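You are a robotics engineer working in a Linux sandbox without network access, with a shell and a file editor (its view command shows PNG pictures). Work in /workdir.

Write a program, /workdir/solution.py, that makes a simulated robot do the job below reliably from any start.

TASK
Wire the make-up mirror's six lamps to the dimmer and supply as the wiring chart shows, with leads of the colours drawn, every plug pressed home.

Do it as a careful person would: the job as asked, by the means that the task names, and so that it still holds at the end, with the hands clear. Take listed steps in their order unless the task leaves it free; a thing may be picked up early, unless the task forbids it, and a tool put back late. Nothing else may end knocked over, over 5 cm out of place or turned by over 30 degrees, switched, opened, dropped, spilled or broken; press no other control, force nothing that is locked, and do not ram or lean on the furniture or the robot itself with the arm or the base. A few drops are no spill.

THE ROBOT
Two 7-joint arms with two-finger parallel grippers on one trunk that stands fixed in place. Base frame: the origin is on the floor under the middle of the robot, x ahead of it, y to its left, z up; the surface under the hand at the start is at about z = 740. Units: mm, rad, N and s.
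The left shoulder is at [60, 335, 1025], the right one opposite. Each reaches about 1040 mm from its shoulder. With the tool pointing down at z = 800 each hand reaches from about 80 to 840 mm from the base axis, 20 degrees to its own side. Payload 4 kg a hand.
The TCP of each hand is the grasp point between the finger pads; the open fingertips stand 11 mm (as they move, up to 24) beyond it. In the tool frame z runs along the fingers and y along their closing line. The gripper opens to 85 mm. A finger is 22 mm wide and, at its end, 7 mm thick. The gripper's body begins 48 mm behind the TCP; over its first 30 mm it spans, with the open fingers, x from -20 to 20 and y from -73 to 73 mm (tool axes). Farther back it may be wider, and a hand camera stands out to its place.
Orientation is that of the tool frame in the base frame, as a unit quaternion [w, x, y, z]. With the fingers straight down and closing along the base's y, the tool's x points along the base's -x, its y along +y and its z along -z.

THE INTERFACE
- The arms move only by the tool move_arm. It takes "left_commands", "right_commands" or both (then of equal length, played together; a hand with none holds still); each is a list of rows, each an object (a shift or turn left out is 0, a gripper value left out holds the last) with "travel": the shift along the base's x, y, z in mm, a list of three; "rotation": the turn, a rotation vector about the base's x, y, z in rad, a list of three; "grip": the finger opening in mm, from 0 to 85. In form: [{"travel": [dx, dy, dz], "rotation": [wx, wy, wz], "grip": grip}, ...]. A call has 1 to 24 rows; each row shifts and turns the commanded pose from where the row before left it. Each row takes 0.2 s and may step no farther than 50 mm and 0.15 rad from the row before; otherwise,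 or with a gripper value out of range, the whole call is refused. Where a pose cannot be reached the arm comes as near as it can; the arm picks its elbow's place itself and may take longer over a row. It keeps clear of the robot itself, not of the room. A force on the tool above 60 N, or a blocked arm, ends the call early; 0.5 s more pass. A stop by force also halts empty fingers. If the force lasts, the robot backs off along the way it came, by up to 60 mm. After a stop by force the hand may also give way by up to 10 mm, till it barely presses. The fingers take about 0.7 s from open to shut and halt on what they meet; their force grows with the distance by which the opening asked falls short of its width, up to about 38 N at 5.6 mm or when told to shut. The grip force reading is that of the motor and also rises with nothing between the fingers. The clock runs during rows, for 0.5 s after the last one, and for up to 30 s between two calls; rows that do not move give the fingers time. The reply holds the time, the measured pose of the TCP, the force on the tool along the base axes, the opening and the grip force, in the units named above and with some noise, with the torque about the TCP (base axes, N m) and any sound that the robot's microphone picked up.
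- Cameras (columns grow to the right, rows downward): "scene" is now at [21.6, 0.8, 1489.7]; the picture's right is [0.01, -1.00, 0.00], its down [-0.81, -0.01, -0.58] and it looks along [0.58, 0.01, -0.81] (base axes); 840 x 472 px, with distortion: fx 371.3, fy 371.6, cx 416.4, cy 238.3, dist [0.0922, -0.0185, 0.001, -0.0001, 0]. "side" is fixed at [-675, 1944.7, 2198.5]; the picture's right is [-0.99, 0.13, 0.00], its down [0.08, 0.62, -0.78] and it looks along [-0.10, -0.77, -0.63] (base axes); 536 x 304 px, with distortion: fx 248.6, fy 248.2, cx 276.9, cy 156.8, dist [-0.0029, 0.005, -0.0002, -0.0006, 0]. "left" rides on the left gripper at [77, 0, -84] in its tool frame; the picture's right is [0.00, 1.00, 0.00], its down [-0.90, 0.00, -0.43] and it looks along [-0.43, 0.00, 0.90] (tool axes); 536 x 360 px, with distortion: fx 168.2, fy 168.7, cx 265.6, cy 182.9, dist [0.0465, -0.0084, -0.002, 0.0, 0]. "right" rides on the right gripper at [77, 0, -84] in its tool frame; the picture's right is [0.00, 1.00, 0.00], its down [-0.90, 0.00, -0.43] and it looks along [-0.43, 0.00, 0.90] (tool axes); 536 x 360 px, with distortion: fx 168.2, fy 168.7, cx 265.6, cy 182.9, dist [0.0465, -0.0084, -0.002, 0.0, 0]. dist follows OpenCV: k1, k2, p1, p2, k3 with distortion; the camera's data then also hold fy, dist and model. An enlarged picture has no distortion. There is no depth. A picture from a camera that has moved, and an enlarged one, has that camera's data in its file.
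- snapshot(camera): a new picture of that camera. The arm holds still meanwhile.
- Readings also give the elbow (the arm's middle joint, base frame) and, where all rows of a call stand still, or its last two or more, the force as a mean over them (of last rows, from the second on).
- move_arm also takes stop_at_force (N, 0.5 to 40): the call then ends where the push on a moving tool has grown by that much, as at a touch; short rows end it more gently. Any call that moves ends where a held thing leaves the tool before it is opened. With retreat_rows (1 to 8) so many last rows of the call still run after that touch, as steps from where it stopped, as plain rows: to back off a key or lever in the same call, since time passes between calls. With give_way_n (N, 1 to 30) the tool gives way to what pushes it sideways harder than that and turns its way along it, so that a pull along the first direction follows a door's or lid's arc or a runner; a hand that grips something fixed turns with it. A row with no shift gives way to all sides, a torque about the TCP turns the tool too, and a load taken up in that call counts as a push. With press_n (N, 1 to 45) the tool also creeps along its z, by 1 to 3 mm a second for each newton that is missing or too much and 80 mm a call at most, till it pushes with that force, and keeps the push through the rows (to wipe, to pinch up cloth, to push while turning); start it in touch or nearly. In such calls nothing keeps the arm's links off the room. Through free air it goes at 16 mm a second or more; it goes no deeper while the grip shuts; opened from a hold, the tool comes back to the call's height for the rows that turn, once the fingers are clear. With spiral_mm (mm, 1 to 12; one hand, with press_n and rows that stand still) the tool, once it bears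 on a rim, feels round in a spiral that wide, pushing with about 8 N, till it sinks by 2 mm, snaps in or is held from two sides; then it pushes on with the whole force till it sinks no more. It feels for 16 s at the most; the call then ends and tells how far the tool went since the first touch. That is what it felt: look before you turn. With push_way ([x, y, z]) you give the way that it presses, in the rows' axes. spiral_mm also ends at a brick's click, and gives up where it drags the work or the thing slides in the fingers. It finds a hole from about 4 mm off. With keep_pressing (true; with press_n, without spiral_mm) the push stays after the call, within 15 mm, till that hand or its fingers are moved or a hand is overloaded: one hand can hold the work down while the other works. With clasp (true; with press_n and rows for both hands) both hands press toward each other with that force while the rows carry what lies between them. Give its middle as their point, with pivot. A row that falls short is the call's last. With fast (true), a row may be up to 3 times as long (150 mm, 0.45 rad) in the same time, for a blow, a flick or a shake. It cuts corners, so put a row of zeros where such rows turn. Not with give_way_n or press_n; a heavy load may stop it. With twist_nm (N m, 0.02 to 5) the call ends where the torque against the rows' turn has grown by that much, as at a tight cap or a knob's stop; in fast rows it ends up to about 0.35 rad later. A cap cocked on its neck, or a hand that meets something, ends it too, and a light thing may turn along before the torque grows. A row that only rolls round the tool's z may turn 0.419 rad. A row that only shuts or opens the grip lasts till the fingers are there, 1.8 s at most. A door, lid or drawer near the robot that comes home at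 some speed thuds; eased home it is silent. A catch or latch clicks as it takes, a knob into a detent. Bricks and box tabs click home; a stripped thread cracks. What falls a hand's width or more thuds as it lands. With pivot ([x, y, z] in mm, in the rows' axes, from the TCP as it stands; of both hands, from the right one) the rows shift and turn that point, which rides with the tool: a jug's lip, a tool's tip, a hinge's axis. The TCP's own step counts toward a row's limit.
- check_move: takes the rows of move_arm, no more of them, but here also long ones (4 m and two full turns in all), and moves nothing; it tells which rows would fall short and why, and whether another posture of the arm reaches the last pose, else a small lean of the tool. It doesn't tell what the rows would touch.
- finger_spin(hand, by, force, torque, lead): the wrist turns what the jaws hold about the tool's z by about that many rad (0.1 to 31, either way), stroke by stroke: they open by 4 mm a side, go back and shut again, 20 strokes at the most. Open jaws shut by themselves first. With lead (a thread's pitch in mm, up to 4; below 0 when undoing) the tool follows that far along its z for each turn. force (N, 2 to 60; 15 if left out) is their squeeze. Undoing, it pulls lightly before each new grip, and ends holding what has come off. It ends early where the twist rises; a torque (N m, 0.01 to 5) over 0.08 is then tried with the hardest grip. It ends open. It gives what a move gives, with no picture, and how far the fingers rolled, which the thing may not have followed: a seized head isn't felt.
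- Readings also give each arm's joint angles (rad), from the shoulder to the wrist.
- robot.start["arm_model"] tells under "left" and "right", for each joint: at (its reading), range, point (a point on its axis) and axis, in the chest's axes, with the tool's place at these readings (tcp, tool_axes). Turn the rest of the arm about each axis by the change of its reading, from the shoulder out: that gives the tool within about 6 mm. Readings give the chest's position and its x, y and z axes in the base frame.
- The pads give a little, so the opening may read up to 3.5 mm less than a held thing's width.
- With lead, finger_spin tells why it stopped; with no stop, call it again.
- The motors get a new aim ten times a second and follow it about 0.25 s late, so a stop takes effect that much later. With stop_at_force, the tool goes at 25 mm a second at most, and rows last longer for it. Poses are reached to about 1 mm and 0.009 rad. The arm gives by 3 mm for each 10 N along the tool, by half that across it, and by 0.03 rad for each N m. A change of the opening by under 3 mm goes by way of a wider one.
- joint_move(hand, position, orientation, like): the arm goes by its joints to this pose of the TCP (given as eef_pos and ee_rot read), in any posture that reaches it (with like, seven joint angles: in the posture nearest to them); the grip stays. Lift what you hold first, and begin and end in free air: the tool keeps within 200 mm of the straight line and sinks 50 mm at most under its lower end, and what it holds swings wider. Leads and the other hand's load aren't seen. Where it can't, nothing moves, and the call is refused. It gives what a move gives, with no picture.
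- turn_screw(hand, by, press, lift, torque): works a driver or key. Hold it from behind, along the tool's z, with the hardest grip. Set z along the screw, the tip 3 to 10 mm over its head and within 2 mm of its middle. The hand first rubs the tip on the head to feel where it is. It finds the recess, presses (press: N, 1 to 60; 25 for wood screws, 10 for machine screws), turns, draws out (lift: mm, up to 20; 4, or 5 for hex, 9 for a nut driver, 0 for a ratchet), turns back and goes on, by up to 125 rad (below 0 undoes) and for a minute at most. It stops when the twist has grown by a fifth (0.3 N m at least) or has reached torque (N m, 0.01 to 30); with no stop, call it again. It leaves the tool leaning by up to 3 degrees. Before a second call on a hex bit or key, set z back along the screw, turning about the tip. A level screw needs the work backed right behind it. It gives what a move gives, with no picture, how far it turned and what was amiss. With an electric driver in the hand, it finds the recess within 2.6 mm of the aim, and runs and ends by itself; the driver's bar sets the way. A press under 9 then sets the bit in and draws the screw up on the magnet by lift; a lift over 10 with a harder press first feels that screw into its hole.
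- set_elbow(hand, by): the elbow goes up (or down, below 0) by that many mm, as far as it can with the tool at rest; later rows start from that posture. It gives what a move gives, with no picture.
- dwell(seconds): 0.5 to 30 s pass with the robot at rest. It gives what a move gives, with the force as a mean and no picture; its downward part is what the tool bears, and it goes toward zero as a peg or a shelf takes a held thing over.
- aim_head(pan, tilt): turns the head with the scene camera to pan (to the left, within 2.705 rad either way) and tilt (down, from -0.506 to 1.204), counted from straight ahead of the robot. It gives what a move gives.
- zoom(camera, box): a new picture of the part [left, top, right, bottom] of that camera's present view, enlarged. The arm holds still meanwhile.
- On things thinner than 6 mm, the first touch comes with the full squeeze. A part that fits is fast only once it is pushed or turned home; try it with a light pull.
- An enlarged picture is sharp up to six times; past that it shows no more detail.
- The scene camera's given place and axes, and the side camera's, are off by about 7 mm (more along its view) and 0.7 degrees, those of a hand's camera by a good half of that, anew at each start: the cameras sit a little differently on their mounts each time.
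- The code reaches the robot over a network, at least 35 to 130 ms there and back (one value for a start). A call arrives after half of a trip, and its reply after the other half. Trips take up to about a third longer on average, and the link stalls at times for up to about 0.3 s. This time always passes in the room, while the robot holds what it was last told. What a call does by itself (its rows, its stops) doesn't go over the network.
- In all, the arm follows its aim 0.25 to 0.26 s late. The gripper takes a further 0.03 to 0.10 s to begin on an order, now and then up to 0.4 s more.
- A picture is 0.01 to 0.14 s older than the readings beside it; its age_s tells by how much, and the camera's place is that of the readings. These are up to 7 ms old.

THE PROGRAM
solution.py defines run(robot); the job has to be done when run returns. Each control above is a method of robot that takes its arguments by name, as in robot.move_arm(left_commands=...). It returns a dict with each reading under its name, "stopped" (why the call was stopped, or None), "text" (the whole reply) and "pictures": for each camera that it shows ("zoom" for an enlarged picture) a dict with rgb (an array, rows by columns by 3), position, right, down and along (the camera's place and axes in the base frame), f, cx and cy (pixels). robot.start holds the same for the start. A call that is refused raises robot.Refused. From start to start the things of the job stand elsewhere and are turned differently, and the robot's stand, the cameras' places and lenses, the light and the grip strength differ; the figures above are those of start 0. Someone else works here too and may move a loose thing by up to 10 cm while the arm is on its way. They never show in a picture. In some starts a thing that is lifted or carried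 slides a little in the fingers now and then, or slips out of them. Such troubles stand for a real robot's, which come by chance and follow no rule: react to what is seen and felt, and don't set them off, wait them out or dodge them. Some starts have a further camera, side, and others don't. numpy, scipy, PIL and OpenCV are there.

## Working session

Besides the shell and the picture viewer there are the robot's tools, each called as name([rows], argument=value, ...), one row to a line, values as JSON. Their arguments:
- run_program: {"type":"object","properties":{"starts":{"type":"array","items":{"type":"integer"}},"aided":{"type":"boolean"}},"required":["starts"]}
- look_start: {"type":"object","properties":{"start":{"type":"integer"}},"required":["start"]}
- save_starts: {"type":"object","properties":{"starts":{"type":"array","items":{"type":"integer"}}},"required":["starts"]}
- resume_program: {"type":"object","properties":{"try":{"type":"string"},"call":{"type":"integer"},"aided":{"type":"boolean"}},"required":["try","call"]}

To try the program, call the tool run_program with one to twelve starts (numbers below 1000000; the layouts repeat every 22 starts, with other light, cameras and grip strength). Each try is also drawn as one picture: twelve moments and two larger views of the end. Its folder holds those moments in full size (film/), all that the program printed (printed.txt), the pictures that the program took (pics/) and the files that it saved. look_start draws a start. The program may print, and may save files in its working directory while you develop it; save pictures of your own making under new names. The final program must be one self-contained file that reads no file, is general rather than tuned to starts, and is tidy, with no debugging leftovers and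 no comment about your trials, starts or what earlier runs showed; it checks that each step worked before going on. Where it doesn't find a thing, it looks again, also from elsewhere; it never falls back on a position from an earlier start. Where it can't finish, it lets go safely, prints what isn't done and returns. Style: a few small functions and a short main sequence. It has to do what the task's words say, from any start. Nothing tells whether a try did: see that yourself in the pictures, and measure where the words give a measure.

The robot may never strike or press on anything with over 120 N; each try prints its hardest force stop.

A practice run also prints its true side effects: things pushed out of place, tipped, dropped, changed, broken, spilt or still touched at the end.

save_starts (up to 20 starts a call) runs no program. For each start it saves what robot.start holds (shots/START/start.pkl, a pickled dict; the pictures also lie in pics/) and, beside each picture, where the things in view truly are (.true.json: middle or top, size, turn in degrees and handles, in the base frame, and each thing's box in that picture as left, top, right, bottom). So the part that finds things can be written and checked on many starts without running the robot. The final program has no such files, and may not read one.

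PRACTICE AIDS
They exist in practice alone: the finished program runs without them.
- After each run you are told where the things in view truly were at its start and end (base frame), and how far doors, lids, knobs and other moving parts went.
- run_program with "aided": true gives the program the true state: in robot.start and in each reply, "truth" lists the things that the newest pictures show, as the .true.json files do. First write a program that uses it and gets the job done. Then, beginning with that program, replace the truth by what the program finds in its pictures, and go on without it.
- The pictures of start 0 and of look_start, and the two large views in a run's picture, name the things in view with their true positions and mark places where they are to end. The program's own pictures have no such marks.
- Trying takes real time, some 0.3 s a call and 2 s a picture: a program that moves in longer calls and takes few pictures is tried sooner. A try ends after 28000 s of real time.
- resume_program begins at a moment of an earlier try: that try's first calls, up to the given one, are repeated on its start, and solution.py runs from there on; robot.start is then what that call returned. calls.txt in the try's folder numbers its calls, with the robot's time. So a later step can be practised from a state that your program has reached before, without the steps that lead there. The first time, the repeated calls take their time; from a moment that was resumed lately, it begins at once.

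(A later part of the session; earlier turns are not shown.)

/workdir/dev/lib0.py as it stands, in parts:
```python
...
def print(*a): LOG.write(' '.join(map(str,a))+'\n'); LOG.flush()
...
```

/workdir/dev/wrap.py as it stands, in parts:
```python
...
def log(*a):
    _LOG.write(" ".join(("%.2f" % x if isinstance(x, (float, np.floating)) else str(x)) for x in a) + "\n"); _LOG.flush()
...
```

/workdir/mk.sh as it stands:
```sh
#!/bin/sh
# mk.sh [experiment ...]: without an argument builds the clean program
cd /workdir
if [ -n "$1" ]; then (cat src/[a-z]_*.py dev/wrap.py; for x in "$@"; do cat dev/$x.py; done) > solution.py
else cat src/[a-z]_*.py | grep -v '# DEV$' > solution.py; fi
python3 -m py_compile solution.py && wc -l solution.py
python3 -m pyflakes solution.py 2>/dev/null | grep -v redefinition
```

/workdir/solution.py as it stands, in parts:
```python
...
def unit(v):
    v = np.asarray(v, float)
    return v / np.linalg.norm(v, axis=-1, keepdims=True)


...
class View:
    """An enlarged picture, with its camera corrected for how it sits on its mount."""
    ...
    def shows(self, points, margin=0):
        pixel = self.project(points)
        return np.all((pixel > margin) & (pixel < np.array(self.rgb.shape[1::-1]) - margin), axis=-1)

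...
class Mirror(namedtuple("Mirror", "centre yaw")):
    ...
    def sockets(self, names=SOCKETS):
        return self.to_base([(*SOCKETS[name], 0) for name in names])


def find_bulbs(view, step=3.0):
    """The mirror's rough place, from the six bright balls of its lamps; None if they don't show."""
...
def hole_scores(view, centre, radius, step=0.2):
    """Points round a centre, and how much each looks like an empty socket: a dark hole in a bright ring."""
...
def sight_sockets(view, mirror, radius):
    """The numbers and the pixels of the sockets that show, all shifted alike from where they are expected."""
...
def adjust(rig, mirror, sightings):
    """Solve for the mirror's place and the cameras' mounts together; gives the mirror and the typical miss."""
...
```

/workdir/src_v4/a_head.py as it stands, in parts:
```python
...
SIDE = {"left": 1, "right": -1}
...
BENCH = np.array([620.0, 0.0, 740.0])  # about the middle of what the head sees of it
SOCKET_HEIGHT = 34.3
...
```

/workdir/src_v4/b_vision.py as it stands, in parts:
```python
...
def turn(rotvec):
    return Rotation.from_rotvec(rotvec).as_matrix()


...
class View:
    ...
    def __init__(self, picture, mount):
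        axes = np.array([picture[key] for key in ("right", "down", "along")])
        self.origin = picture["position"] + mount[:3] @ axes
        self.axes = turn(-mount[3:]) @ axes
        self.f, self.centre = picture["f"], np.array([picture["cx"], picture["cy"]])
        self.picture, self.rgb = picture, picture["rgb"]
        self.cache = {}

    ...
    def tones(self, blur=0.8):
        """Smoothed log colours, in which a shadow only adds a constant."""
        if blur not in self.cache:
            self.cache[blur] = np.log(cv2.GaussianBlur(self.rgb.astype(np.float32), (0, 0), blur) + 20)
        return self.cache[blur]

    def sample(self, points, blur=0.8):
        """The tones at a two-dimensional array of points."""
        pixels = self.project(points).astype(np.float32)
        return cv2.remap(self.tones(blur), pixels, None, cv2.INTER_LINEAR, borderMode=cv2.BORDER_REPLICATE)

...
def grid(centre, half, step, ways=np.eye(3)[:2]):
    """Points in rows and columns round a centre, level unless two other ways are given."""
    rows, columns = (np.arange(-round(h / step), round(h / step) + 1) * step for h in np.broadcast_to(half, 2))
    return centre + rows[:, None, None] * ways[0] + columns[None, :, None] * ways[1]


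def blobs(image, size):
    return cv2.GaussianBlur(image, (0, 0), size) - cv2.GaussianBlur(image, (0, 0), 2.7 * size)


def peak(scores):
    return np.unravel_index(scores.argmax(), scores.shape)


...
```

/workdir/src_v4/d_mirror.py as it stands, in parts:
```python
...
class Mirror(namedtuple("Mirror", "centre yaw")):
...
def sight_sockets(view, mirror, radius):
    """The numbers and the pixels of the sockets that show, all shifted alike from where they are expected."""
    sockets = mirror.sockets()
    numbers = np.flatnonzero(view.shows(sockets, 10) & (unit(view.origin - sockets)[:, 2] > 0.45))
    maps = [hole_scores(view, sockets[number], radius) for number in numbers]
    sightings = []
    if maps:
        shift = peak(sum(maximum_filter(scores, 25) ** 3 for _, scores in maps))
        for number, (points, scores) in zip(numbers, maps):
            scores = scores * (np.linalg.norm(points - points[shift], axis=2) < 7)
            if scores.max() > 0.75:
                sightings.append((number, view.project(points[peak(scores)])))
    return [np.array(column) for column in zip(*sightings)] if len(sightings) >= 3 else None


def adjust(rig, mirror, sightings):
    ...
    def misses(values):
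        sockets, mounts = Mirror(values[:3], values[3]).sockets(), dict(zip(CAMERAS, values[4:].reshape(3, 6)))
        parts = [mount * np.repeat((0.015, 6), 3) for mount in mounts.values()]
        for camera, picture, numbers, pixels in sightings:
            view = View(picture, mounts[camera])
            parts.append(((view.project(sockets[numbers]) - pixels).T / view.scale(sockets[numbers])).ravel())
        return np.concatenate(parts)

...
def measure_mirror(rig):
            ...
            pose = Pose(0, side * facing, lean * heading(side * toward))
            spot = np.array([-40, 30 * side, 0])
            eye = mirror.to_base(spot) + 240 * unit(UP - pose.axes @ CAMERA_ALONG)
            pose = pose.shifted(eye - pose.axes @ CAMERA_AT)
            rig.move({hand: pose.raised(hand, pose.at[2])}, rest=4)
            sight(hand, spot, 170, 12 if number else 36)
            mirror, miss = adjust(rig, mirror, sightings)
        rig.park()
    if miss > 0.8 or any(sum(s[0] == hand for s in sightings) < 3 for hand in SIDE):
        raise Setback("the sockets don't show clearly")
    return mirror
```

View /workdir/v/m112.png

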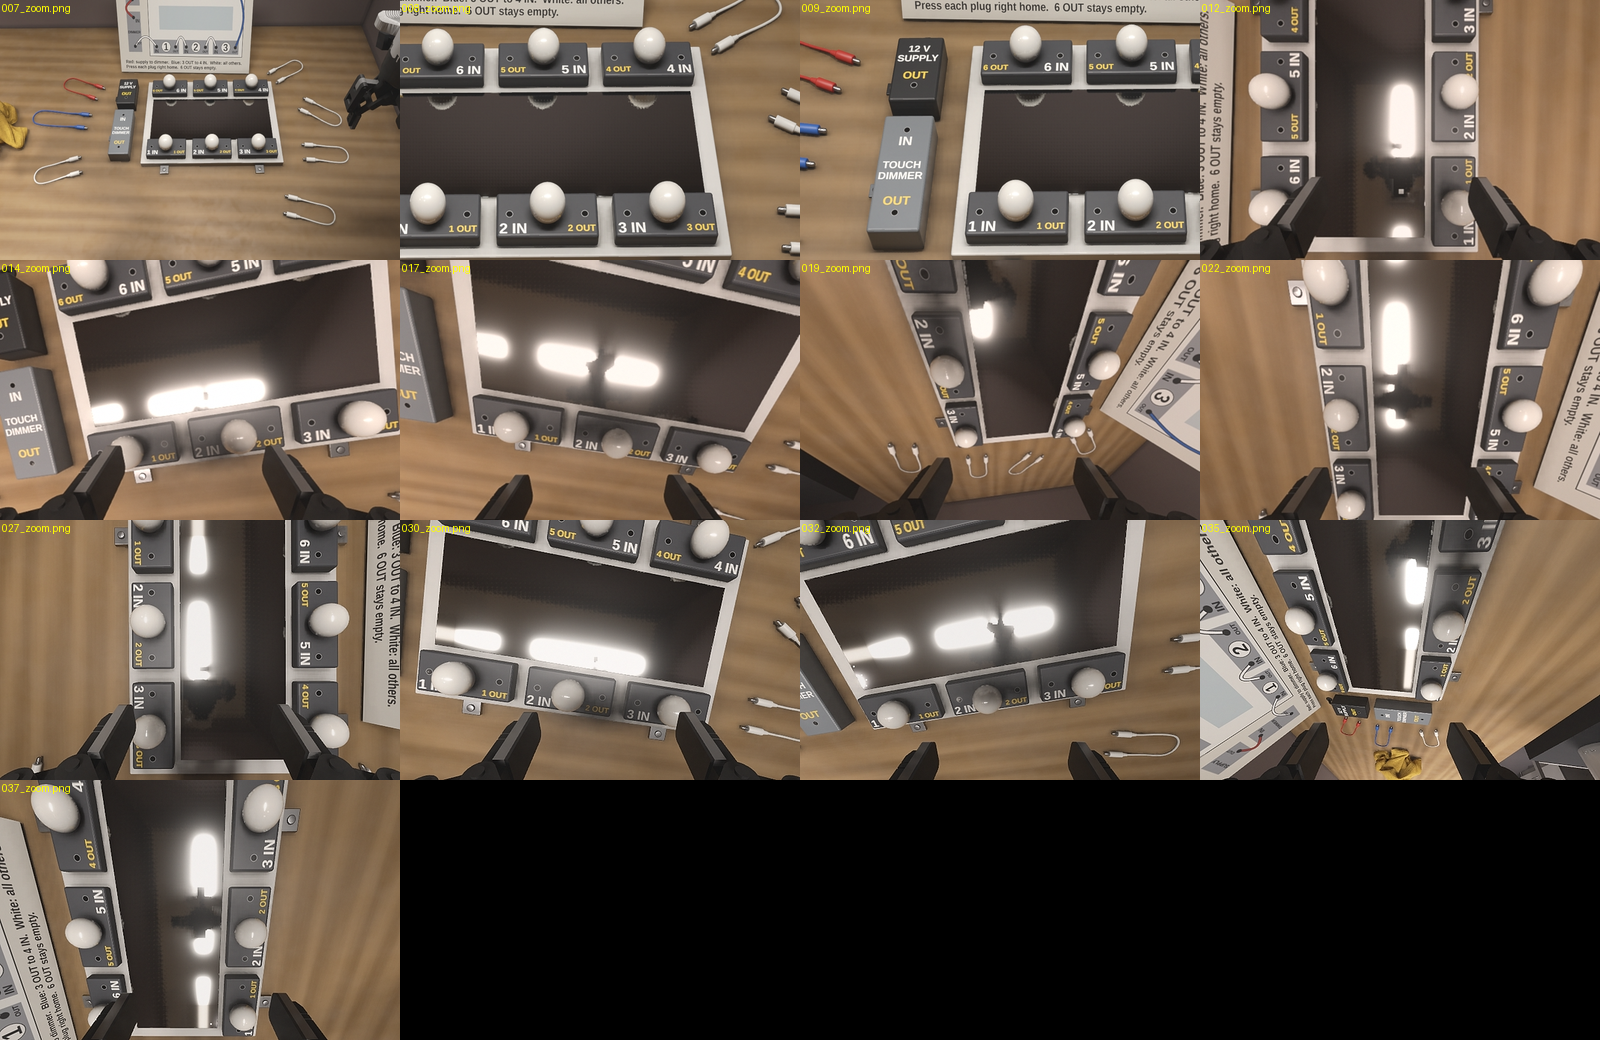

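View /workdir/v/m120.png

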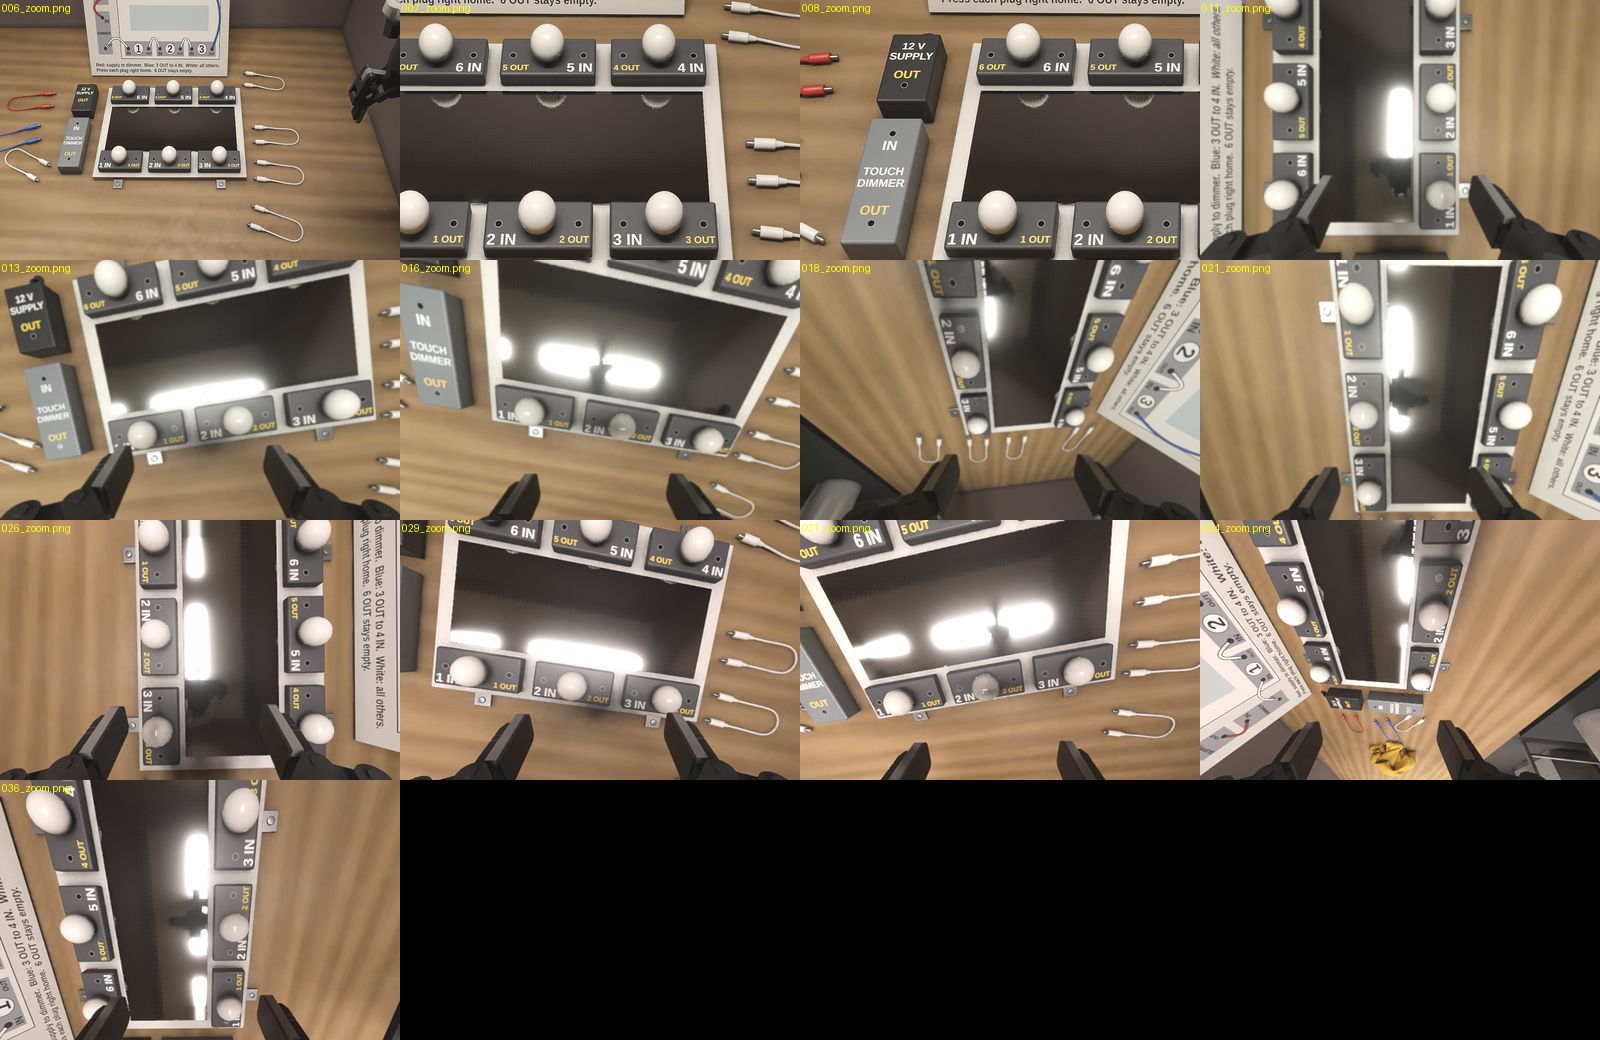

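```bash
cd /workdir && cat > dev/mm.py <<'E'
import sys,glob,json,importlib.util
import numpy as np
from PIL import Image
def load(path='/workdir/solution.py'):
    spec=importlib.util.spec_from_file_location('S',path); S=importlib.util.module_from_spec(spec); spec.loader.exec_module(S); return S
def pic(f):
    d=json.load(open(f[:-4]+'.json')); d['rgb']=np.array(Image.open(f).convert('RGB')); return d
def pics(run,n=13,first=0):
    return [pic(f) for f in sorted(glob.glob(f'/workdir/runs/{run}/pics/*_zoom.png'),key=lambda f:int(f.split('/')[-1].split('_')[0]))[first:first+n]]
class R:
    def __init__(s,S): s.mounts={c:np.zeros(6) for c in S.CAMERAS}
if __name__=='__main__':
    np.set_printoptions(precision=2,suppress=True,linewidth=200)
    S=load()
    for run in sys.argv[1:]:
        P=pics(run); rig=R(S)
        mirror=S.find_bulbs(S.View(P[0],np.zeros(6))); print(run,mirror)
        sightings=[]
        cams=['scene']*2+['left']*5+['right']*5
        for k,(c,p) in enumerate(zip(cams,P[1:])):
            v=S.View(p,rig.mounts[c]); rad=36 if k in (0,1,2,7) else 12
            found=S.sight_sockets(v,mirror,rad)
            so=mirror.sockets(); nums=np.flatnonzero(v.shows(so,10)&(S.unit(v.origin-so)[:,2]>0.45))
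            sc=np.array([S.hole_scores(v,so[n],rad)[1].max() for n in nums])
            if found: sightings.append((c,p,*found))
            miss=0
            if k>0: mirror,miss=S.adjust(rig,mirror,sightings)
            print(' ',c,len(found[0]) if found else 0,mirror.centre,round(miss,2),rig.mounts[c]*[1,1,1,57,57,57],sc)
E
python3 dev/mm.py 041_start112 041_start120 041_start121
```

```text
041_start112 Mirror(centre=array([641. , -33. , 774.3]), yaw=np.float64(0.017453292519943295))
  scene 10 [641.  -33.  774.3] 0 [0. 0. 0. 0. 0. 0.] [0.93 0.94 0.93 0.93 0.91 0.84 0.81 0.84 0.85 0.85]
  scene 10 [652.   -27.21 757.93] 0.01 [ 0.    0.   -0.   -0.12 -0.3   0.21] [0.93 0.94 0.94 0.94 0.84 0.85 0.84 0.84 0.94 0.93 0.74]
  left 0 [652.   -27.21 757.93] 0.01 [ 0. -0. -0. -0. -0.  0.] [0.91 0.91 0.91 0.91 0.91 0.9  0.9  0.91 0.91 0.47]
  left 0 [652.   -27.21 757.93] 0.01 [ 0. -0.  0. -0.  0.  0.] [0.4  0.63 0.77 0.91 0.91 0.25 0.9  0.91 0.9  0.65 0.53 0.5 ]
  left 0 [652.   -27.21 757.93] 0.01 [ 0.  0. -0.  0. -0.  0.] [0.9  0.86 0.86 0.89 0.88 0.25 0.39]
  left 0 [652.   -27.21 757.93] 0.01 [ 0.  0. -0.  0. -0.  0.] [0.91 0.82 0.87 0.38 0.2  0.38 0.27 0.83 0.88 0.92]
  left 3 [648.37 -29.16 766.07] 0.03 [ 3.53 -4.66  6.82 -0.65 -0.23  0.34] [0.91 0.89 0.73 0.63 0.31 0.49 0.87 0.88 0.91 0.92]
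  right 5 [648.4  -29.65 768.77] 0.03 [ 0.11 -0.7   4.9   0.29  0.11  0.01] [0.94 0.93 0.93 0.93 0.94 0.46 0.94 0.95 0.95 0.95]
  right 7 [646.34 -29.38 769.04] 0.03 [-0.46 -1.13  5.15  0.3  -0.31  0.16] [0.6  0.93 0.83 0.75 0.8  0.91 0.93 0.94 0.95]
  right 6 [646.72 -29.27 774.87] 0.04 [-0.24 -1.07 -0.65  0.3  -0.22 -0.07] [0.83 0.91 0.34 0.88 0.92 0.91 0.87]
  right 7 [646.55 -29.3  773.91] 0.05 [-0.48 -1.42  0.2   0.22 -0.22  0.06] [0.25 0.82 0.89 0.74 0.9  0.95 0.92 0.86 0.8  0.6  0.72 0.71 0.66]
  right 8 [646.53 -29.32 773.96] 0.04 [-0.55 -1.45  0.14  0.2  -0.21  0.07] [0.5  0.9  0.84 0.94 0.94 0.96 0.94 0.9  0.9  0.37]
041_start120 Mirror(centre=array([617. ,  78. , 774.3]), yaw=np.float64(0.0))
  scene 5 [617.   78.  774.3] 0 [0. 0. 0. 0. 0. 0.] [0.95 0.95 0.95 0.95 0.96 0.96 0.96 0.96 0.97 0.96 0.92]
  scene 10 [587.71  77.42 789.96] 0.02 [-0.   -0.    0.   -0.54 -0.01  0.04] [0.96 0.95 0.96 0.96 0.96 0.95 0.95 0.95 0.93 0.93 0.9 ]
  left 0 [587.71  77.42 789.96] 0.02 [-0.  0. -0. -0. -0. -0.] [0.75 0.64 0.69 0.75 0.72 0.7  0.7  0.77 0.77 0.44]
  left 0 [587.71  77.42 789.96] 0.02 [-0.  0. -0. -0. -0. -0.] [0.38 0.38 0.38 0.39 0.45 0.42 0.74 0.66 0.31 0.31 0.46 0.25]
  left 0 [587.71  77.42 789.96] 0.02 [-0.  0. -0. -0. -0. -0.] [0.52 0.38 0.45 0.38 0.44 0.45 0.44]
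  left 0 [587.71  77.42 789.96] 0.02 [-0.  0. -0. -0. -0. -0.] [0.36 0.41 0.39 0.46 0.44 0.34 0.62 0.72 0.65 0.71]
  left 0 [587.71  77.42 789.96] 0.02 [-0.  0. -0. -0. -0. -0.] [0.38 0.42 0.38 0.45 0.46 0.39 0.74 0.72 0.76 0.74]
  right 0 [587.71  77.42 789.96] 0.02 [-0. -0. -0.  0.  0.  0.] [0.78 0.78 0.73 0.75 0.77 0.47 0.75 0.78 0.72 0.71]
  right 0 [587.71  77.42 789.96] 0.02 [-0. -0. -0.  0.  0.  0.] [0.53 0.75 0.41 0.42 0.44 0.64 0.7  0.73 0.75]
  right 0 [587.71  77.42 789.96] 0.02 [-0. -0. -0.  0.  0.  0.] [0.53 0.36 0.41 0.38 0.47 0.37 0.35]
  right 0 [587.71  77.42 789.96] 0.02 [-0. -0. -0.  0.  0.  0.] [0.35 0.42 0.43 0.36 0.42 0.8  0.75 0.71 0.38 0.27 0.49 0.34 0.29]
  right 0 [587.71  77.42 789.96] 0.02 [-0. -0. -0.  0.  0.  0.] [0.37 0.44 0.41 0.39 0.42 0.77 0.79 0.73 0.74 0.42]
041_start121 Mirror(centre=array([581. ,   9. , 774.3]), yaw=np.float64(0.017453292519943295))
  scene 10 [581.    9.  774.3] 0 [0. 0. 0. 0. 0. 0.] [0.95 0.96 0.95 0.95 0.94 0.84 0.85 0.84 0.85 0.84]
  scene 9 [596.66  12.72 780.97] 0.02 [ 0.    0.   -0.    1.01 -0.11  0.08] [0.94 0.94 0.95 0.96 0.84 0.86 0.85 0.86 0.94 0.93 0.74]
  left 4 [595.14  19.35 775.6 ] 0.03 [-1.4  -1.53 -5.39  0.3  -0.01  0.16] [0.85 0.81 0.85 0.8  0.79 0.74 0.75 0.8  0.8  0.5 ]
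  left 7 [596.94  21.16 775.28] 0.04 [-0.03 -0.57 -5.66  0.15 -0.69  0.14] [0.84 0.37 0.44 0.7  0.84 0.67 0.82 0.8  0.78 0.83 0.82 0.42]
  left 6 [596.9   20.87 775.34] 0.05 [-0.07 -0.61 -5.7   0.17 -0.72  0.42] [0.83 0.68 0.82 0.84 0.83 0.61 0.82 0.85]
  left 7 [596.72  21.02 774.5 ] 0.06 [ 0.02 -1.06 -4.96  0.06 -0.69  0.23] [0.87 0.5  0.81 0.81 0.28 0.39 0.75 0.79 0.79 0.82]
  left 8 [596.82  20.99 774.47] 0.06 [ 0.06 -1.11 -4.88  0.07 -0.72  0.31] [0.85 0.84 0.83 0.83 0.33 0.55 0.82 0.8  0.83 0.83]
  right 9 [596.82  20.99 774.47] 0.06 [ 0.91 -0.29  1.76  0.23  0.09 -0.28] [0.88 0.88 0.91 0.87 0.9  0.48 0.86 0.88 0.84 0.84]
  right 6 [596.9   21.04 774.43] 0.08 [ 0.6  -0.2   1.94  0.25  0.21 -0.27] [0.53 0.9  0.79 0.61 0.69 0.87 0.84 0.85 0.88]
  right 5 [596.98  21.05 774.45] 0.07 [-0.2  -0.59  2.03  0.17  0.39 -0.17] [0.72 0.85 0.36 0.85 0.88 0.87 0.86]
  right 7 [597.07  21.12 774.85] 0.11 [ 0.37 -0.38  1.53  0.23  0.28 -0.14] [0.24 0.8  0.86 0.55 0.93 0.88 0.83 0.81 0.78 0.4  0.79 0.71 0.32]
  right 8 [597.15  21.16 774.79] 0.12 [ 0.57 -0.6   1.57  0.21  0.27 -0.19] [0.36 0.86 0.82 0.9  0.89 0.87 0.87 0.83 0.82 0.38]
```

```bash
cd /workdir && cat > dev/mm2.py <<'E'
from mm import *
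import cv2
np.set_printoptions(precision=2,suppress=True,linewidth=200)
S=load()
def hs(view,centre,radius,b,step=0.2,R=5.6):
    r = np.linalg.norm(S.grid(0, 6, step), axis=2).astype(np.float32)
    pattern = np.clip((r - 2.8) / 0.5, 0, 1) + 0.5 * np.exp(-((r - 3.6) / 0.4) ** 2)
    if b: pattern=cv2.GaussianBlur(pattern,(0,0),b/step)
    grey = view.sample(S.grid(centre, radius + 6, step), blur=0.4).mean(2)
    sc = cv2.matchTemplate(grey, pattern, cv2.TM_CCOEFF_NORMED, mask=np.float32((r > 1.5) & (r < R)))
    return S.grid(centre, radius, step), np.where(abs(sc) <= 1, sc, 0)
P=pics('041_start120'); mirror=S.Mirror(np.array([597.,70.5,774.3]),0.0)
tiles=[]
for p in P[3:]:
    v=S.View(p,np.zeros(6)); so=mirror.sockets(); nums=np.flatnonzero(v.shows(so,10)&(S.unit(v.origin-so)[:,2]>0.45))
    for b in (0,0.4,0.8):
        print(b,np.array([hs(v,so[n],10,b)[1].max() for n in nums]))
    row=[]
    for n in nums[:10]:
        pts,sc=hs(v,so[n],10,0.4); c=pts[S.peak(sc)]
        row.append(np.exp(v.sample(S.grid(c,12,0.2),blur=0.4))-20)
    while len(row)<10: row.append(row[0]*0)
    tiles.append(np.hstack(row)); print()
Image.fromarray(np.uint8(np.clip(np.vstack(tiles)*1.5,0,255))).save('/workdir/v/a.png')
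E
cd dev && python3 mm2.py
```

```text
0 [0.81 0.73 0.8  0.82 0.8  0.78 0.79 0.82 0.82 0.4 ]
0.4 [0.89 0.79 0.86 0.9  0.87 0.85 0.86 0.9  0.91 0.45]
0.8 [0.89 0.79 0.82 0.9  0.87 0.85 0.85 0.91 0.92 0.49]

0 [0.8  0.34 0.35 0.45 0.82 0.59 0.81 0.79 0.78 0.32 0.82 0.51]
0.4 [0.87 0.39 0.4  0.45 0.89 0.66 0.89 0.86 0.85 0.36 0.92 0.53]
0.8 [0.86 0.44 0.45 0.46 0.89 0.69 0.89 0.85 0.84 0.4  0.98 0.44]

0 [0.84 0.82 0.58 0.83 0.83 0.51 0.83 0.84]
0.4 [0.91 0.89 0.64 0.91 0.91 0.57 0.93 0.94]
0.8 [0.91 0.89 0.66 0.92 0.92 0.61 0.99 0.98]

0 [0.8  0.37 0.81 0.79 0.28 0.33 0.69 0.78 0.76 0.8 ]
0.4 [0.85 0.42 0.9  0.86 0.32 0.38 0.76 0.86 0.83 0.87]
0.8 [0.81 0.47 0.92 0.88 0.37 0.45 0.77 0.87 0.81 0.86]

0 [0.54 0.67 0.78 0.83 0.32 0.33 0.8  0.8  0.82 0.81]
0.4 [0.55 0.7  0.84 0.91 0.36 0.35 0.88 0.87 0.9  0.88]
0.8 [0.45 0.65 0.8  0.93 0.44 0.36 0.88 0.87 0.91 0.88]

0 [0.87 0.85 0.85 0.84 0.84 0.32 0.84 0.85 0.82 0.82]
0.4 [0.91 0.89 0.87 0.89 0.9  0.35 0.9  0.91 0.88 0.87]
0.8 [0.87 0.82 0.78 0.84 0.87 0.38 0.87 0.9  0.84 0.83]

0 [0.81 0.85 0.47 0.41 0.52 0.86 0.81 0.83 0.85]
0.4 [0.84 0.88 0.43 0.4  0.51 0.92 0.86 0.88 0.9 ]
0.8 [0.76 0.82 0.33 0.4  0.39 0.9  0.82 0.84 0.87]

0 [0.83 0.86 0.57 0.8  0.87 0.85 0.84]
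0.4 [0.89 0.92 0.57 0.85 0.93 0.91 0.93]
0.8 [0.87 0.89 0.46 0.82 0.9  0.88 0.99]

0 [0.22 0.83 0.83 0.31 0.83 0.79 0.78 0.53 0.71 0.71 0.38]
0.4 [0.24 0.9  0.89 0.35 0.89 0.87 0.85 0.6  0.81 0.8  0.42]
0.8 [0.25 0.89 0.85 0.37 0.86 0.86 0.85 0.65 0.91 0.89 0.51]

0 [0.43 0.86 0.74 0.65 0.69 0.86 0.86 0.82 0.83 0.44]
0.4 [0.47 0.92 0.76 0.63 0.67 0.91 0.92 0.88 0.89 0.49]
0.8 [0.52 0.88 0.66 0.48 0.52 0.87 0.9  0.85 0.87 0.53]
```

View /workdir/v/a.png

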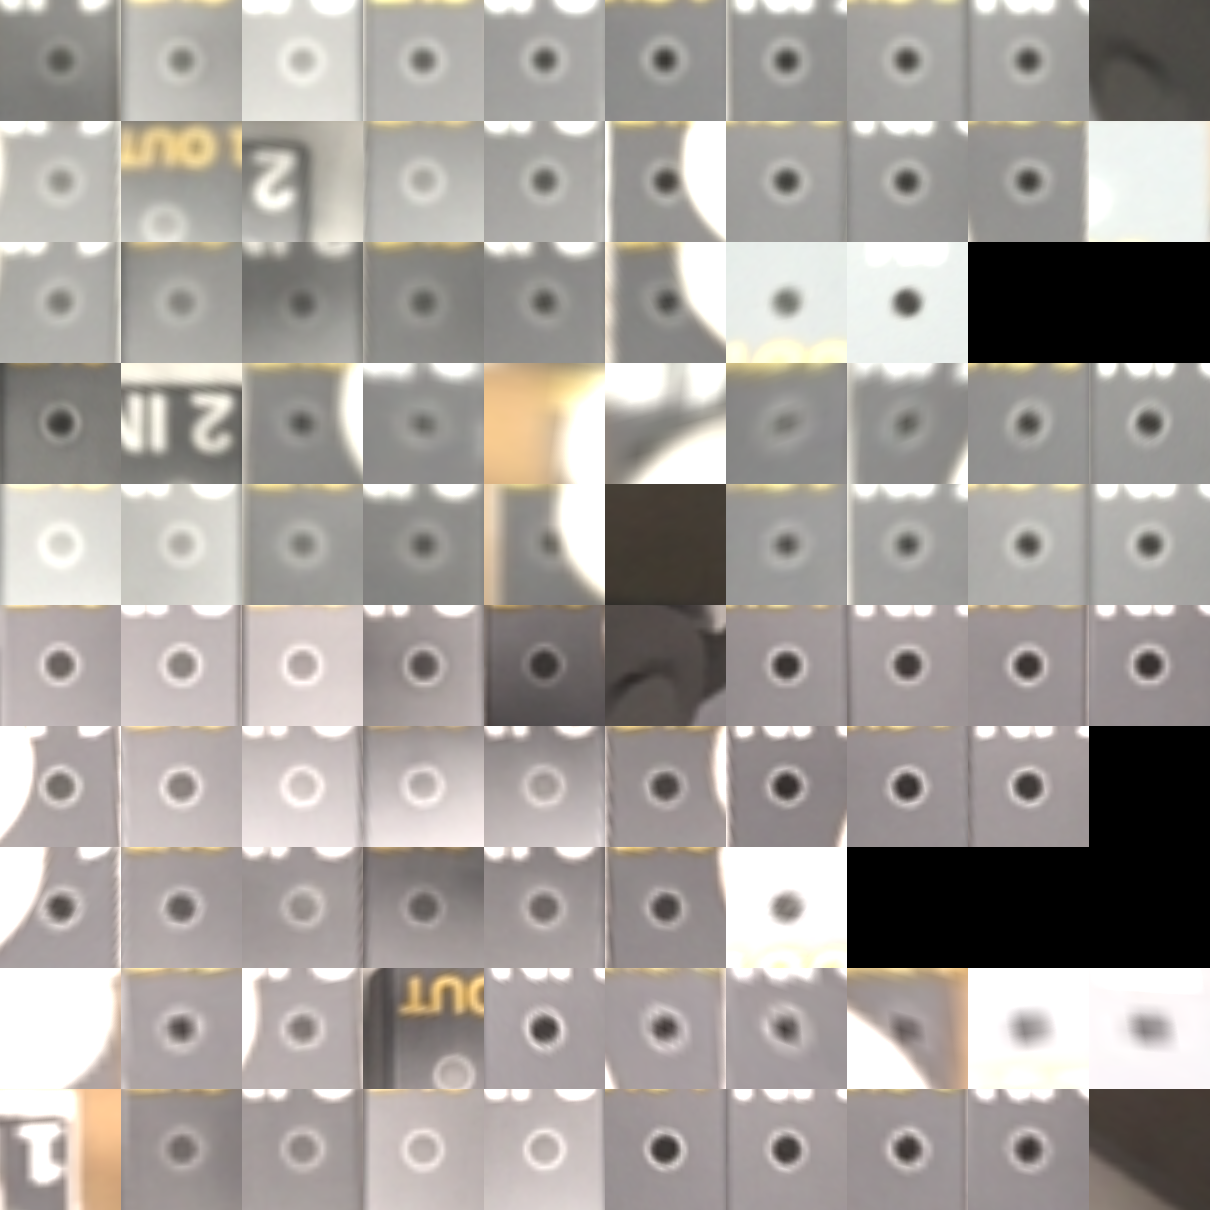

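```bash
cd /workdir && python3 - <<'E'
p='src/d_mirror.py'
s=open(p).read()
def sub(a,b):
    global s
    assert s.count(a)==1,a
    s=s.replace(a,b)
sub("""    pattern = np.clip((r - 2.8) / 0.5, 0, 1) + 0.5 * np.exp(-((r - 3.6) / 0.4) ** 2)
""","""    pattern = blurred(np.clip((r - 2.8) / 0.5, 0, 1) + 0.5 * np.exp(-((r - 3.6) / 0.4) ** 2), 0.4 / step)
""")
sub("""        shift = peak(sum(maximum_filter(scores, 25) ** 3 for _, scores in maps))
""","""        shift = peak(blurred(sum(np.maximum(scores - 0.6, 0) for _, scores in maps), 30))
""")
sub("axis=2) < 7)","axis=2) < 14)")
sub("""        parts = [mount * np.repeat((0.015, 6), 3) for mount in mounts.values()]
""","""        parts = [mount * np.repeat((0.015, 6), 3) for mount in mounts.values()]
        parts.append([0.06 * (values[2] - BENCH[2] - SOCKET_HEIGHT)])  # the head alone can't tell the height
""")
open(p,'w').write(s)
p='src/b_vision.py'
s=open(p).read()
sub("""def blobs(image, size):
    return cv2.GaussianBlur(image, (0, 0), size) - cv2.GaussianBlur(image, (0, 0), 2.7 * size)
""","""def blurred(image, size):
    return cv2.GaussianBlur(image, (0, 0), size)


def blobs(image, size):
    return blurred(image, size) - blurred(image, 2.7 * size)
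""")
sub("np.log(cv2.GaussianBlur(self.rgb.astype(np.float32), (0, 0), blur) + 20)","np.log(blurred(self.rgb.astype(np.float32), blur) + 20)")
open(p,'w').write(s)
E
./mk.sh; cat > dev/mm3.py <<'E'
from mm import *
import cv2,os
np.set_printoptions(precision=1,suppress=True,linewidth=200)
S=load()
def replay(P):
    rig=R(S); mirror=S.find_bulbs(S.View(P[0],np.zeros(6)))
    if mirror is None: return None,9,[],rig
    sightings=[];ns=[]
    for k,(c,p) in enumerate(zip(['scene']*2+['left']*5+['right']*5,P[1:])):
        found=S.sight_sockets(S.View(p,rig.mounts[c]),mirror,36 if k in (0,1,2,7) else 12)
        if found: sightings.append((c,p,*found))
        ns.append(len(found[0]) if found else 0)
        if k>0: mirror,miss=S.adjust(rig,mirror,sightings)
    return mirror,miss,ns,rig
def spoil(P,rng):
    out=[];par={}
    for c,p in zip(['scene']*3+['left']*5+['right']*5,P):
        k=1 if c=='scene' else 0.6
        t,r,b,g=par.setdefault(c,(rng.normal(0,1,3)*[5,5,12]*k,rng.normal(0,0.5/57,3)*k,rng.uniform(0.1,0.9),rng.uniform(0.7,1.25)))
        ax=np.array([p[x] for x in('right','down','along')]); q=dict(p)
        q['position']=p['position']+t@ax; q['right'],q['down'],q['along']=S.turn(r)@ax
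        q['rgb']=np.uint8(np.clip(cv2.GaussianBlur(p['rgb'].astype('f'),(0,0),b)*g+rng.normal(0,2,p['rgb'].shape),0,255)); out.append(q)
    return out
rng=np.random.default_rng(0)
for run in sys.argv[1:]:
    run=os.path.basename(run); P=pics(run); m,miss,ns,rig=replay(P)
    print(run,m.centre,round(miss,2),ns,'depth',np.array([rig.mounts[c][2] for c in S.CAMERAS]),end=' | ')
    for _ in range(2):
        m2,miss,ns,_=replay(spoil(P,rng)); print(None if m2 is None else round(np.linalg.norm(m2.centre-m.centre),1),min(ns,default=0),end='; ')
    print(flush=True)
E
cd dev; (OMP_NUM_THREADS=1 python3 mm3.py ../runs/040_* > /tmp/a.txt 2>&1 &  OMP_NUM_THREADS=1 python3 mm3.py ../runs/041_* > /tmp/b.txt 2>&1; wait); cat /tmp/a.txt /tmp/b.txt
```

```text
1042 solution.py
040_start100 [649.9  20.3 773.8] 0.1 [11, 11, 9, 8, 6, 7, 8, 9, 5, 6, 10, 7] depth [ 6.3 -2.6 -5.8] | 0.0 5; 0.0 5; 
040_start101 [597.2 -28.8 774.4] 0.11 [11, 11, 9, 10, 6, 7, 8, 9, 6, 6, 8, 8] depth [ 7.5 -5.1  4.5] | 0.0 5; 0.0 6; 
040_start102 [599.9 -80.5 773.7] 0.14 [11, 11, 9, 8, 6, 8, 8, 9, 5, 6, 9, 8] depth [ 6.9 -6.3  1.8] | 0.1 3; 0.1 4; 
040_start103 [599.3  70.6 773.9] 0.09 [11, 11, 9, 8, 5, 6, 8, 9, 7, 7, 9, 8] depth [ 11.9   7.6 -11.7] | 0.1 5; 0.2 4; 
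040_start104 [599.2  19.2 773.9] 0.09 [11, 11, 9, 9, 6, 8, 8, 9, 6, 5, 8, 8] depth [-4.1  0.2  7.2] | 0.0 5; 0.0 5; 
040_start105 [647.7 -28.3 774. ] 0.12 [11, 11, 9, 10, 7, 7, 8, 9, 6, 6, 7, 8] depth [-0.7 -5.1  5.2] | 0.0 5; 0.1 6; 
040_start106 [646.2 -79.1 774.7] 0.08 [10, 11, 9, 8, 5, 7, 7, 9, 6, 6, 9, 8] depth [-6.1  0.8 -1.3] | 0.1 5; 0.0 5; 
040_start107 [647.1  69.1 774.6] 0.15 [11, 11, 9, 11, 6, 7, 8, 9, 5, 6, 9, 7] depth [-0.6  1.5 -5.8] | 0.0 5; 0.3 4; 
040_start108 [598.9 -28.8 774.1] 0.09 [10, 11, 9, 8, 6, 8, 8, 9, 6, 6, 9, 7] depth [ 0.7 -0.4 -4.1] | 0.0 6; 0.0 4; 
040_start109 [598.8  19.3 773.7] 0.09 [11, 11, 9, 7, 5, 7, 8, 9, 5, 6, 10, 8] depth [-0.2  0.9 -2.1] | 0.1 4; 0.0 5; 
040_start110 [597.8 -79.5 774.4] 0.09 [10, 11, 9, 9, 6, 6, 8, 9, 6, 6, 8, 8] depth [6.5 7.1 6.1] | 0.1 6; 0.0 5; 
041_start111 [596.9 -29.5 774.9] 0.11 [10, 11, 9, 7, 6, 7, 8, 9, 7, 6, 9, 8] depth [ -5.9  -1.4 -10.4] | 0.0 6; 0.0 6; 
041_start112 [646.2 -29.7 774.7] 0.12 [10, 10, 9, 7, 6, 8, 8, 9, 7, 6, 9, 8] depth [-16.9   1.5  -0.8] | 0.1 6; 0.1 6; 
041_start113 [598.4  20.8 773.9] 0.09 [11, 11, 9, 8, 5, 7, 8, 9, 6, 6, 9, 8] depth [ 9.2  4.9 -4.9] | 0.1 5; 0.1 5; 
041_start114 [ 646.7 -129.8  774.8] 0.11 [10, 11, 9, 7, 6, 5, 7, 9, 6, 5, 7, 8] depth [ 1.8  5.3 -2. ] | 0.0 5; 0.1 5; 
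041_start115 [648.6 -29.7 773.9] 0.09 [10, 11, 9, 9, 6, 8, 8, 9, 6, 6, 8, 8] depth [0.4 1.4 1. ] | 0.0 6; 0.0 5; 
041_start116 [597.  -31.1 774.6] 0.13 [11, 11, 9, 10, 6, 8, 8, 9, 7, 6, 9, 8] depth [ 1.8  4.8 -2.2] | 0.0 5; 0.0 5; 
041_start117 [596.9  19.7 774.8] 0.12 [11, 11, 9, 9, 6, 6, 8, 9, 7, 5, 9, 8] depth [5.3 1.4 5.7] | 0.0 5; 0.1 5; 
041_start118 [647.7  71.2 774.4] 0.09 [10, 10, 9, 9, 7, 7, 8, 9, 5, 5, 7, 7] depth [ 2.5 -7.4  4.7] | 0.0 5; 0.0 4; 
041_start119 [ 649.  -130.1  773.7] 0.11 [10, 11, 9, 11, 8, 7, 7, 9, 6, 6, 8, 8] depth [-3.4 -6.3  7.6] | 0.1 5; 0.1 4; 
041_start120 [599.3  70.1 773.6] 0.11 [11, 11, 9, 6, 6, 7, 8, 9, 6, 6, 8, 6] depth [20.2 -3.9 -2.9] | 0.8 0; 0.0 6; 
041_start121 [597.1  21.1 774.8] 0.13 [10, 10, 9, 7, 5, 7, 8, 9, 6, 6, 9, 8] depth [ 5.3 -5.4  1.4] | 0.1 5; 0.1 5; 
```

```bash
cd /workdir && python3 - <<'E'
p='src/d_mirror.py'
s=open(p).read()
a="""    if miss > 0.8 or any(sum(s[0] == hand for s in sightings) < 3 for hand in SIDE):
"""
b="""    seen_by = [sighting[0] for sighting in sightings]
    if miss > 0.8 or "scene" not in seen_by or min(map(seen_by.count, SIDE)) < 3:
"""
assert a in s
open(p,'w').write(s.replace(a,b))
E
./mk.sh; cd dev; sed -e 's/range(2)/range(14)/' -e 's/min(ns,default=0)/ns if min(ns,default=0)<3 else ""/' mm3.py > mm4.py; (OMP_NUM_THREADS=1 python3 mm4.py ../runs/041_start120 ../runs/040_start103 > /tmp/a.txt 2>&1 &  OMP_NUM_THREADS=1 python3 mm4.py ../runs/041_start112 ../runs/040_start102 > /tmp/b.txt 2>&1; wait); cat /tmp/a.txt /tmp/b.txt; cd ..; cat runs/041_start114/printed.txt; for s in 114 118; do awk '{print $4}' runs/041_start$s/calls.txt | cut -c1 | tr -d '\n'; echo; done
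```

```text
1043 solution.py
041_start120 [599.3  70.1 773.6] 0.11 [11, 11, 9, 6, 6, 7, 8, 9, 6, 6, 8, 6] depth [20.2 -3.9 -2.9] | 0.0 ; 0.0 ; 0.0 ; 0.0 ; 0.1 ; 0.0 ; 0.1 ; 0.0 ; 0.0 ; 0.0 ; 0.0 ; 0.0 ; 0.8 [11, 11, 9, 0, 0, 0, 0, 9, 7, 6, 8, 6]; 0.0 ; 
040_start103 [599.3  70.6 773.9] 0.09 [11, 11, 9, 8, 5, 6, 8, 9, 7, 7, 9, 8] depth [ 11.9   7.6 -11.7] | 0.1 ; 0.1 ; 0.0 ; 0.1 ; 0.1 ; 0.1 ; 0.1 ; 0.1 ; 0.1 ; 0.1 ; 0.0 ; 0.2 ; 0.1 ; 0.0 ; 
041_start112 [646.2 -29.7 774.7] 0.12 [10, 10, 9, 7, 6, 8, 8, 9, 7, 6, 9, 8] depth [-16.9   1.5  -0.8] | 0.1 ; 0.1 ; 0.1 ; 0.1 ; 0.0 ; 0.1 ; 0.1 ; 0.0 ; 0.0 ; 0.1 ; 0.1 ; 0.1 ; 0.0 ; 0.1 ; 
040_start102 [599.9 -80.5 773.7] 0.14 [11, 11, 9, 8, 6, 8, 8, 9, 5, 6, 9, 8] depth [ 6.9 -6.3  1.8] | 0.1 ; 0.0 ; 0.0 ; 0.1 ; 0.0 ; 0.1 ; 0.0 ; 0.0 ; 0.6 [11, 11, 8, 0, 0, 0, 0, 9, 5, 4, 8, 8]; 0.0 ; 0.0 ; 0.1 ; 0.0 ; 0.0 ; 
Setback from dimmer OUT to 1 IN: the fingers didn't shut on the plug
All seven leads are plugged in.
assmzzzmzmzmzmzmzmmzmzmzmzmzmjmzzzzmmmzmmmmmmmmmzzmmzzmmmmmmmmmzzmmzzmmmmmmmmmmmmmmmzzzzmmmzmmmmmmmmmmmmzzmzzmmmmmmmmmzzmmzzmmmmmmmmmmmmmmmjjzzzzmmmzmmmmmmmmmmzzmmzzmmmmmmmmmzzmzzmmmmmmmmmmmmmmmmmzzzzmmmzmmmmmmmmmmzzmmzzmmmmmmmmmzzmzzmmmmmmmmmmmmmmmjjzzzzmmmzmmmmmmmmmzzmzzmzzmmmmmmmmmzzmmmzzmzzmzzmzzmzzmzmmmmzmmmzmmmmmmmmmmmmmmzzmzzmmmmmmmmmmmmmmmzzzzmmmzmmmmmmmmmmzzmmzzmmmmmmmmmzzmmzzmmmmmmmmmmmmmmmjzzzzmmmzmmmmmmmmzzzzmmmzmmmmmmmmmmzzmmmzzmzmmmmzmmmzmmmmmmmmmmsmmmmzzmmmzzmmzzmmmmmmmmmzzmmzzmmmmmmmmmmmmmmmjzzzzzzzzzzzzzzm
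asmzzzmzmzmzmzmzmmzmzmzmzmzmjmzzzzmmmzmmmmmmmmmmzzmmzzmmmmmmmmmzzmzzmmmmmmmmmmmmmmmmzzzzmmmzmmmmmmmmmmmzzmmzzmmmmmmmmmzzmzzmmmmmmmmmmmmmmmmjjzzzzmmmzmmmmmmmmmmzzmzzmmmmmmmmmzzmzzmmmmmmmmmmmmmmmmzzzzmmmzmmmmmmmmmmmzzmmzzmmmmmmmmmzzmzzmmmmmmmmmmmmmmmmjjzzzzmmmzmmmmmmmmmmzzmmzzmzzmmmmmmmmmzzmmmzzmmmzzmzzmmmmmmmmmmmmmmmzzzzmmmzmmmmmmmmmmzzmmmzzmmmmmmmmmzzmmzzmmmmmmmmmmmmmmmmzzzzmmmzmmmmmmmmmzzmmzzmmmmmmmmmzzmmzzmmmmmmmmmmmmmmmmjjzzzzzzzzzzzzzzmmmmmmmmmmmmzzzzzzzzzzzzzzm
```

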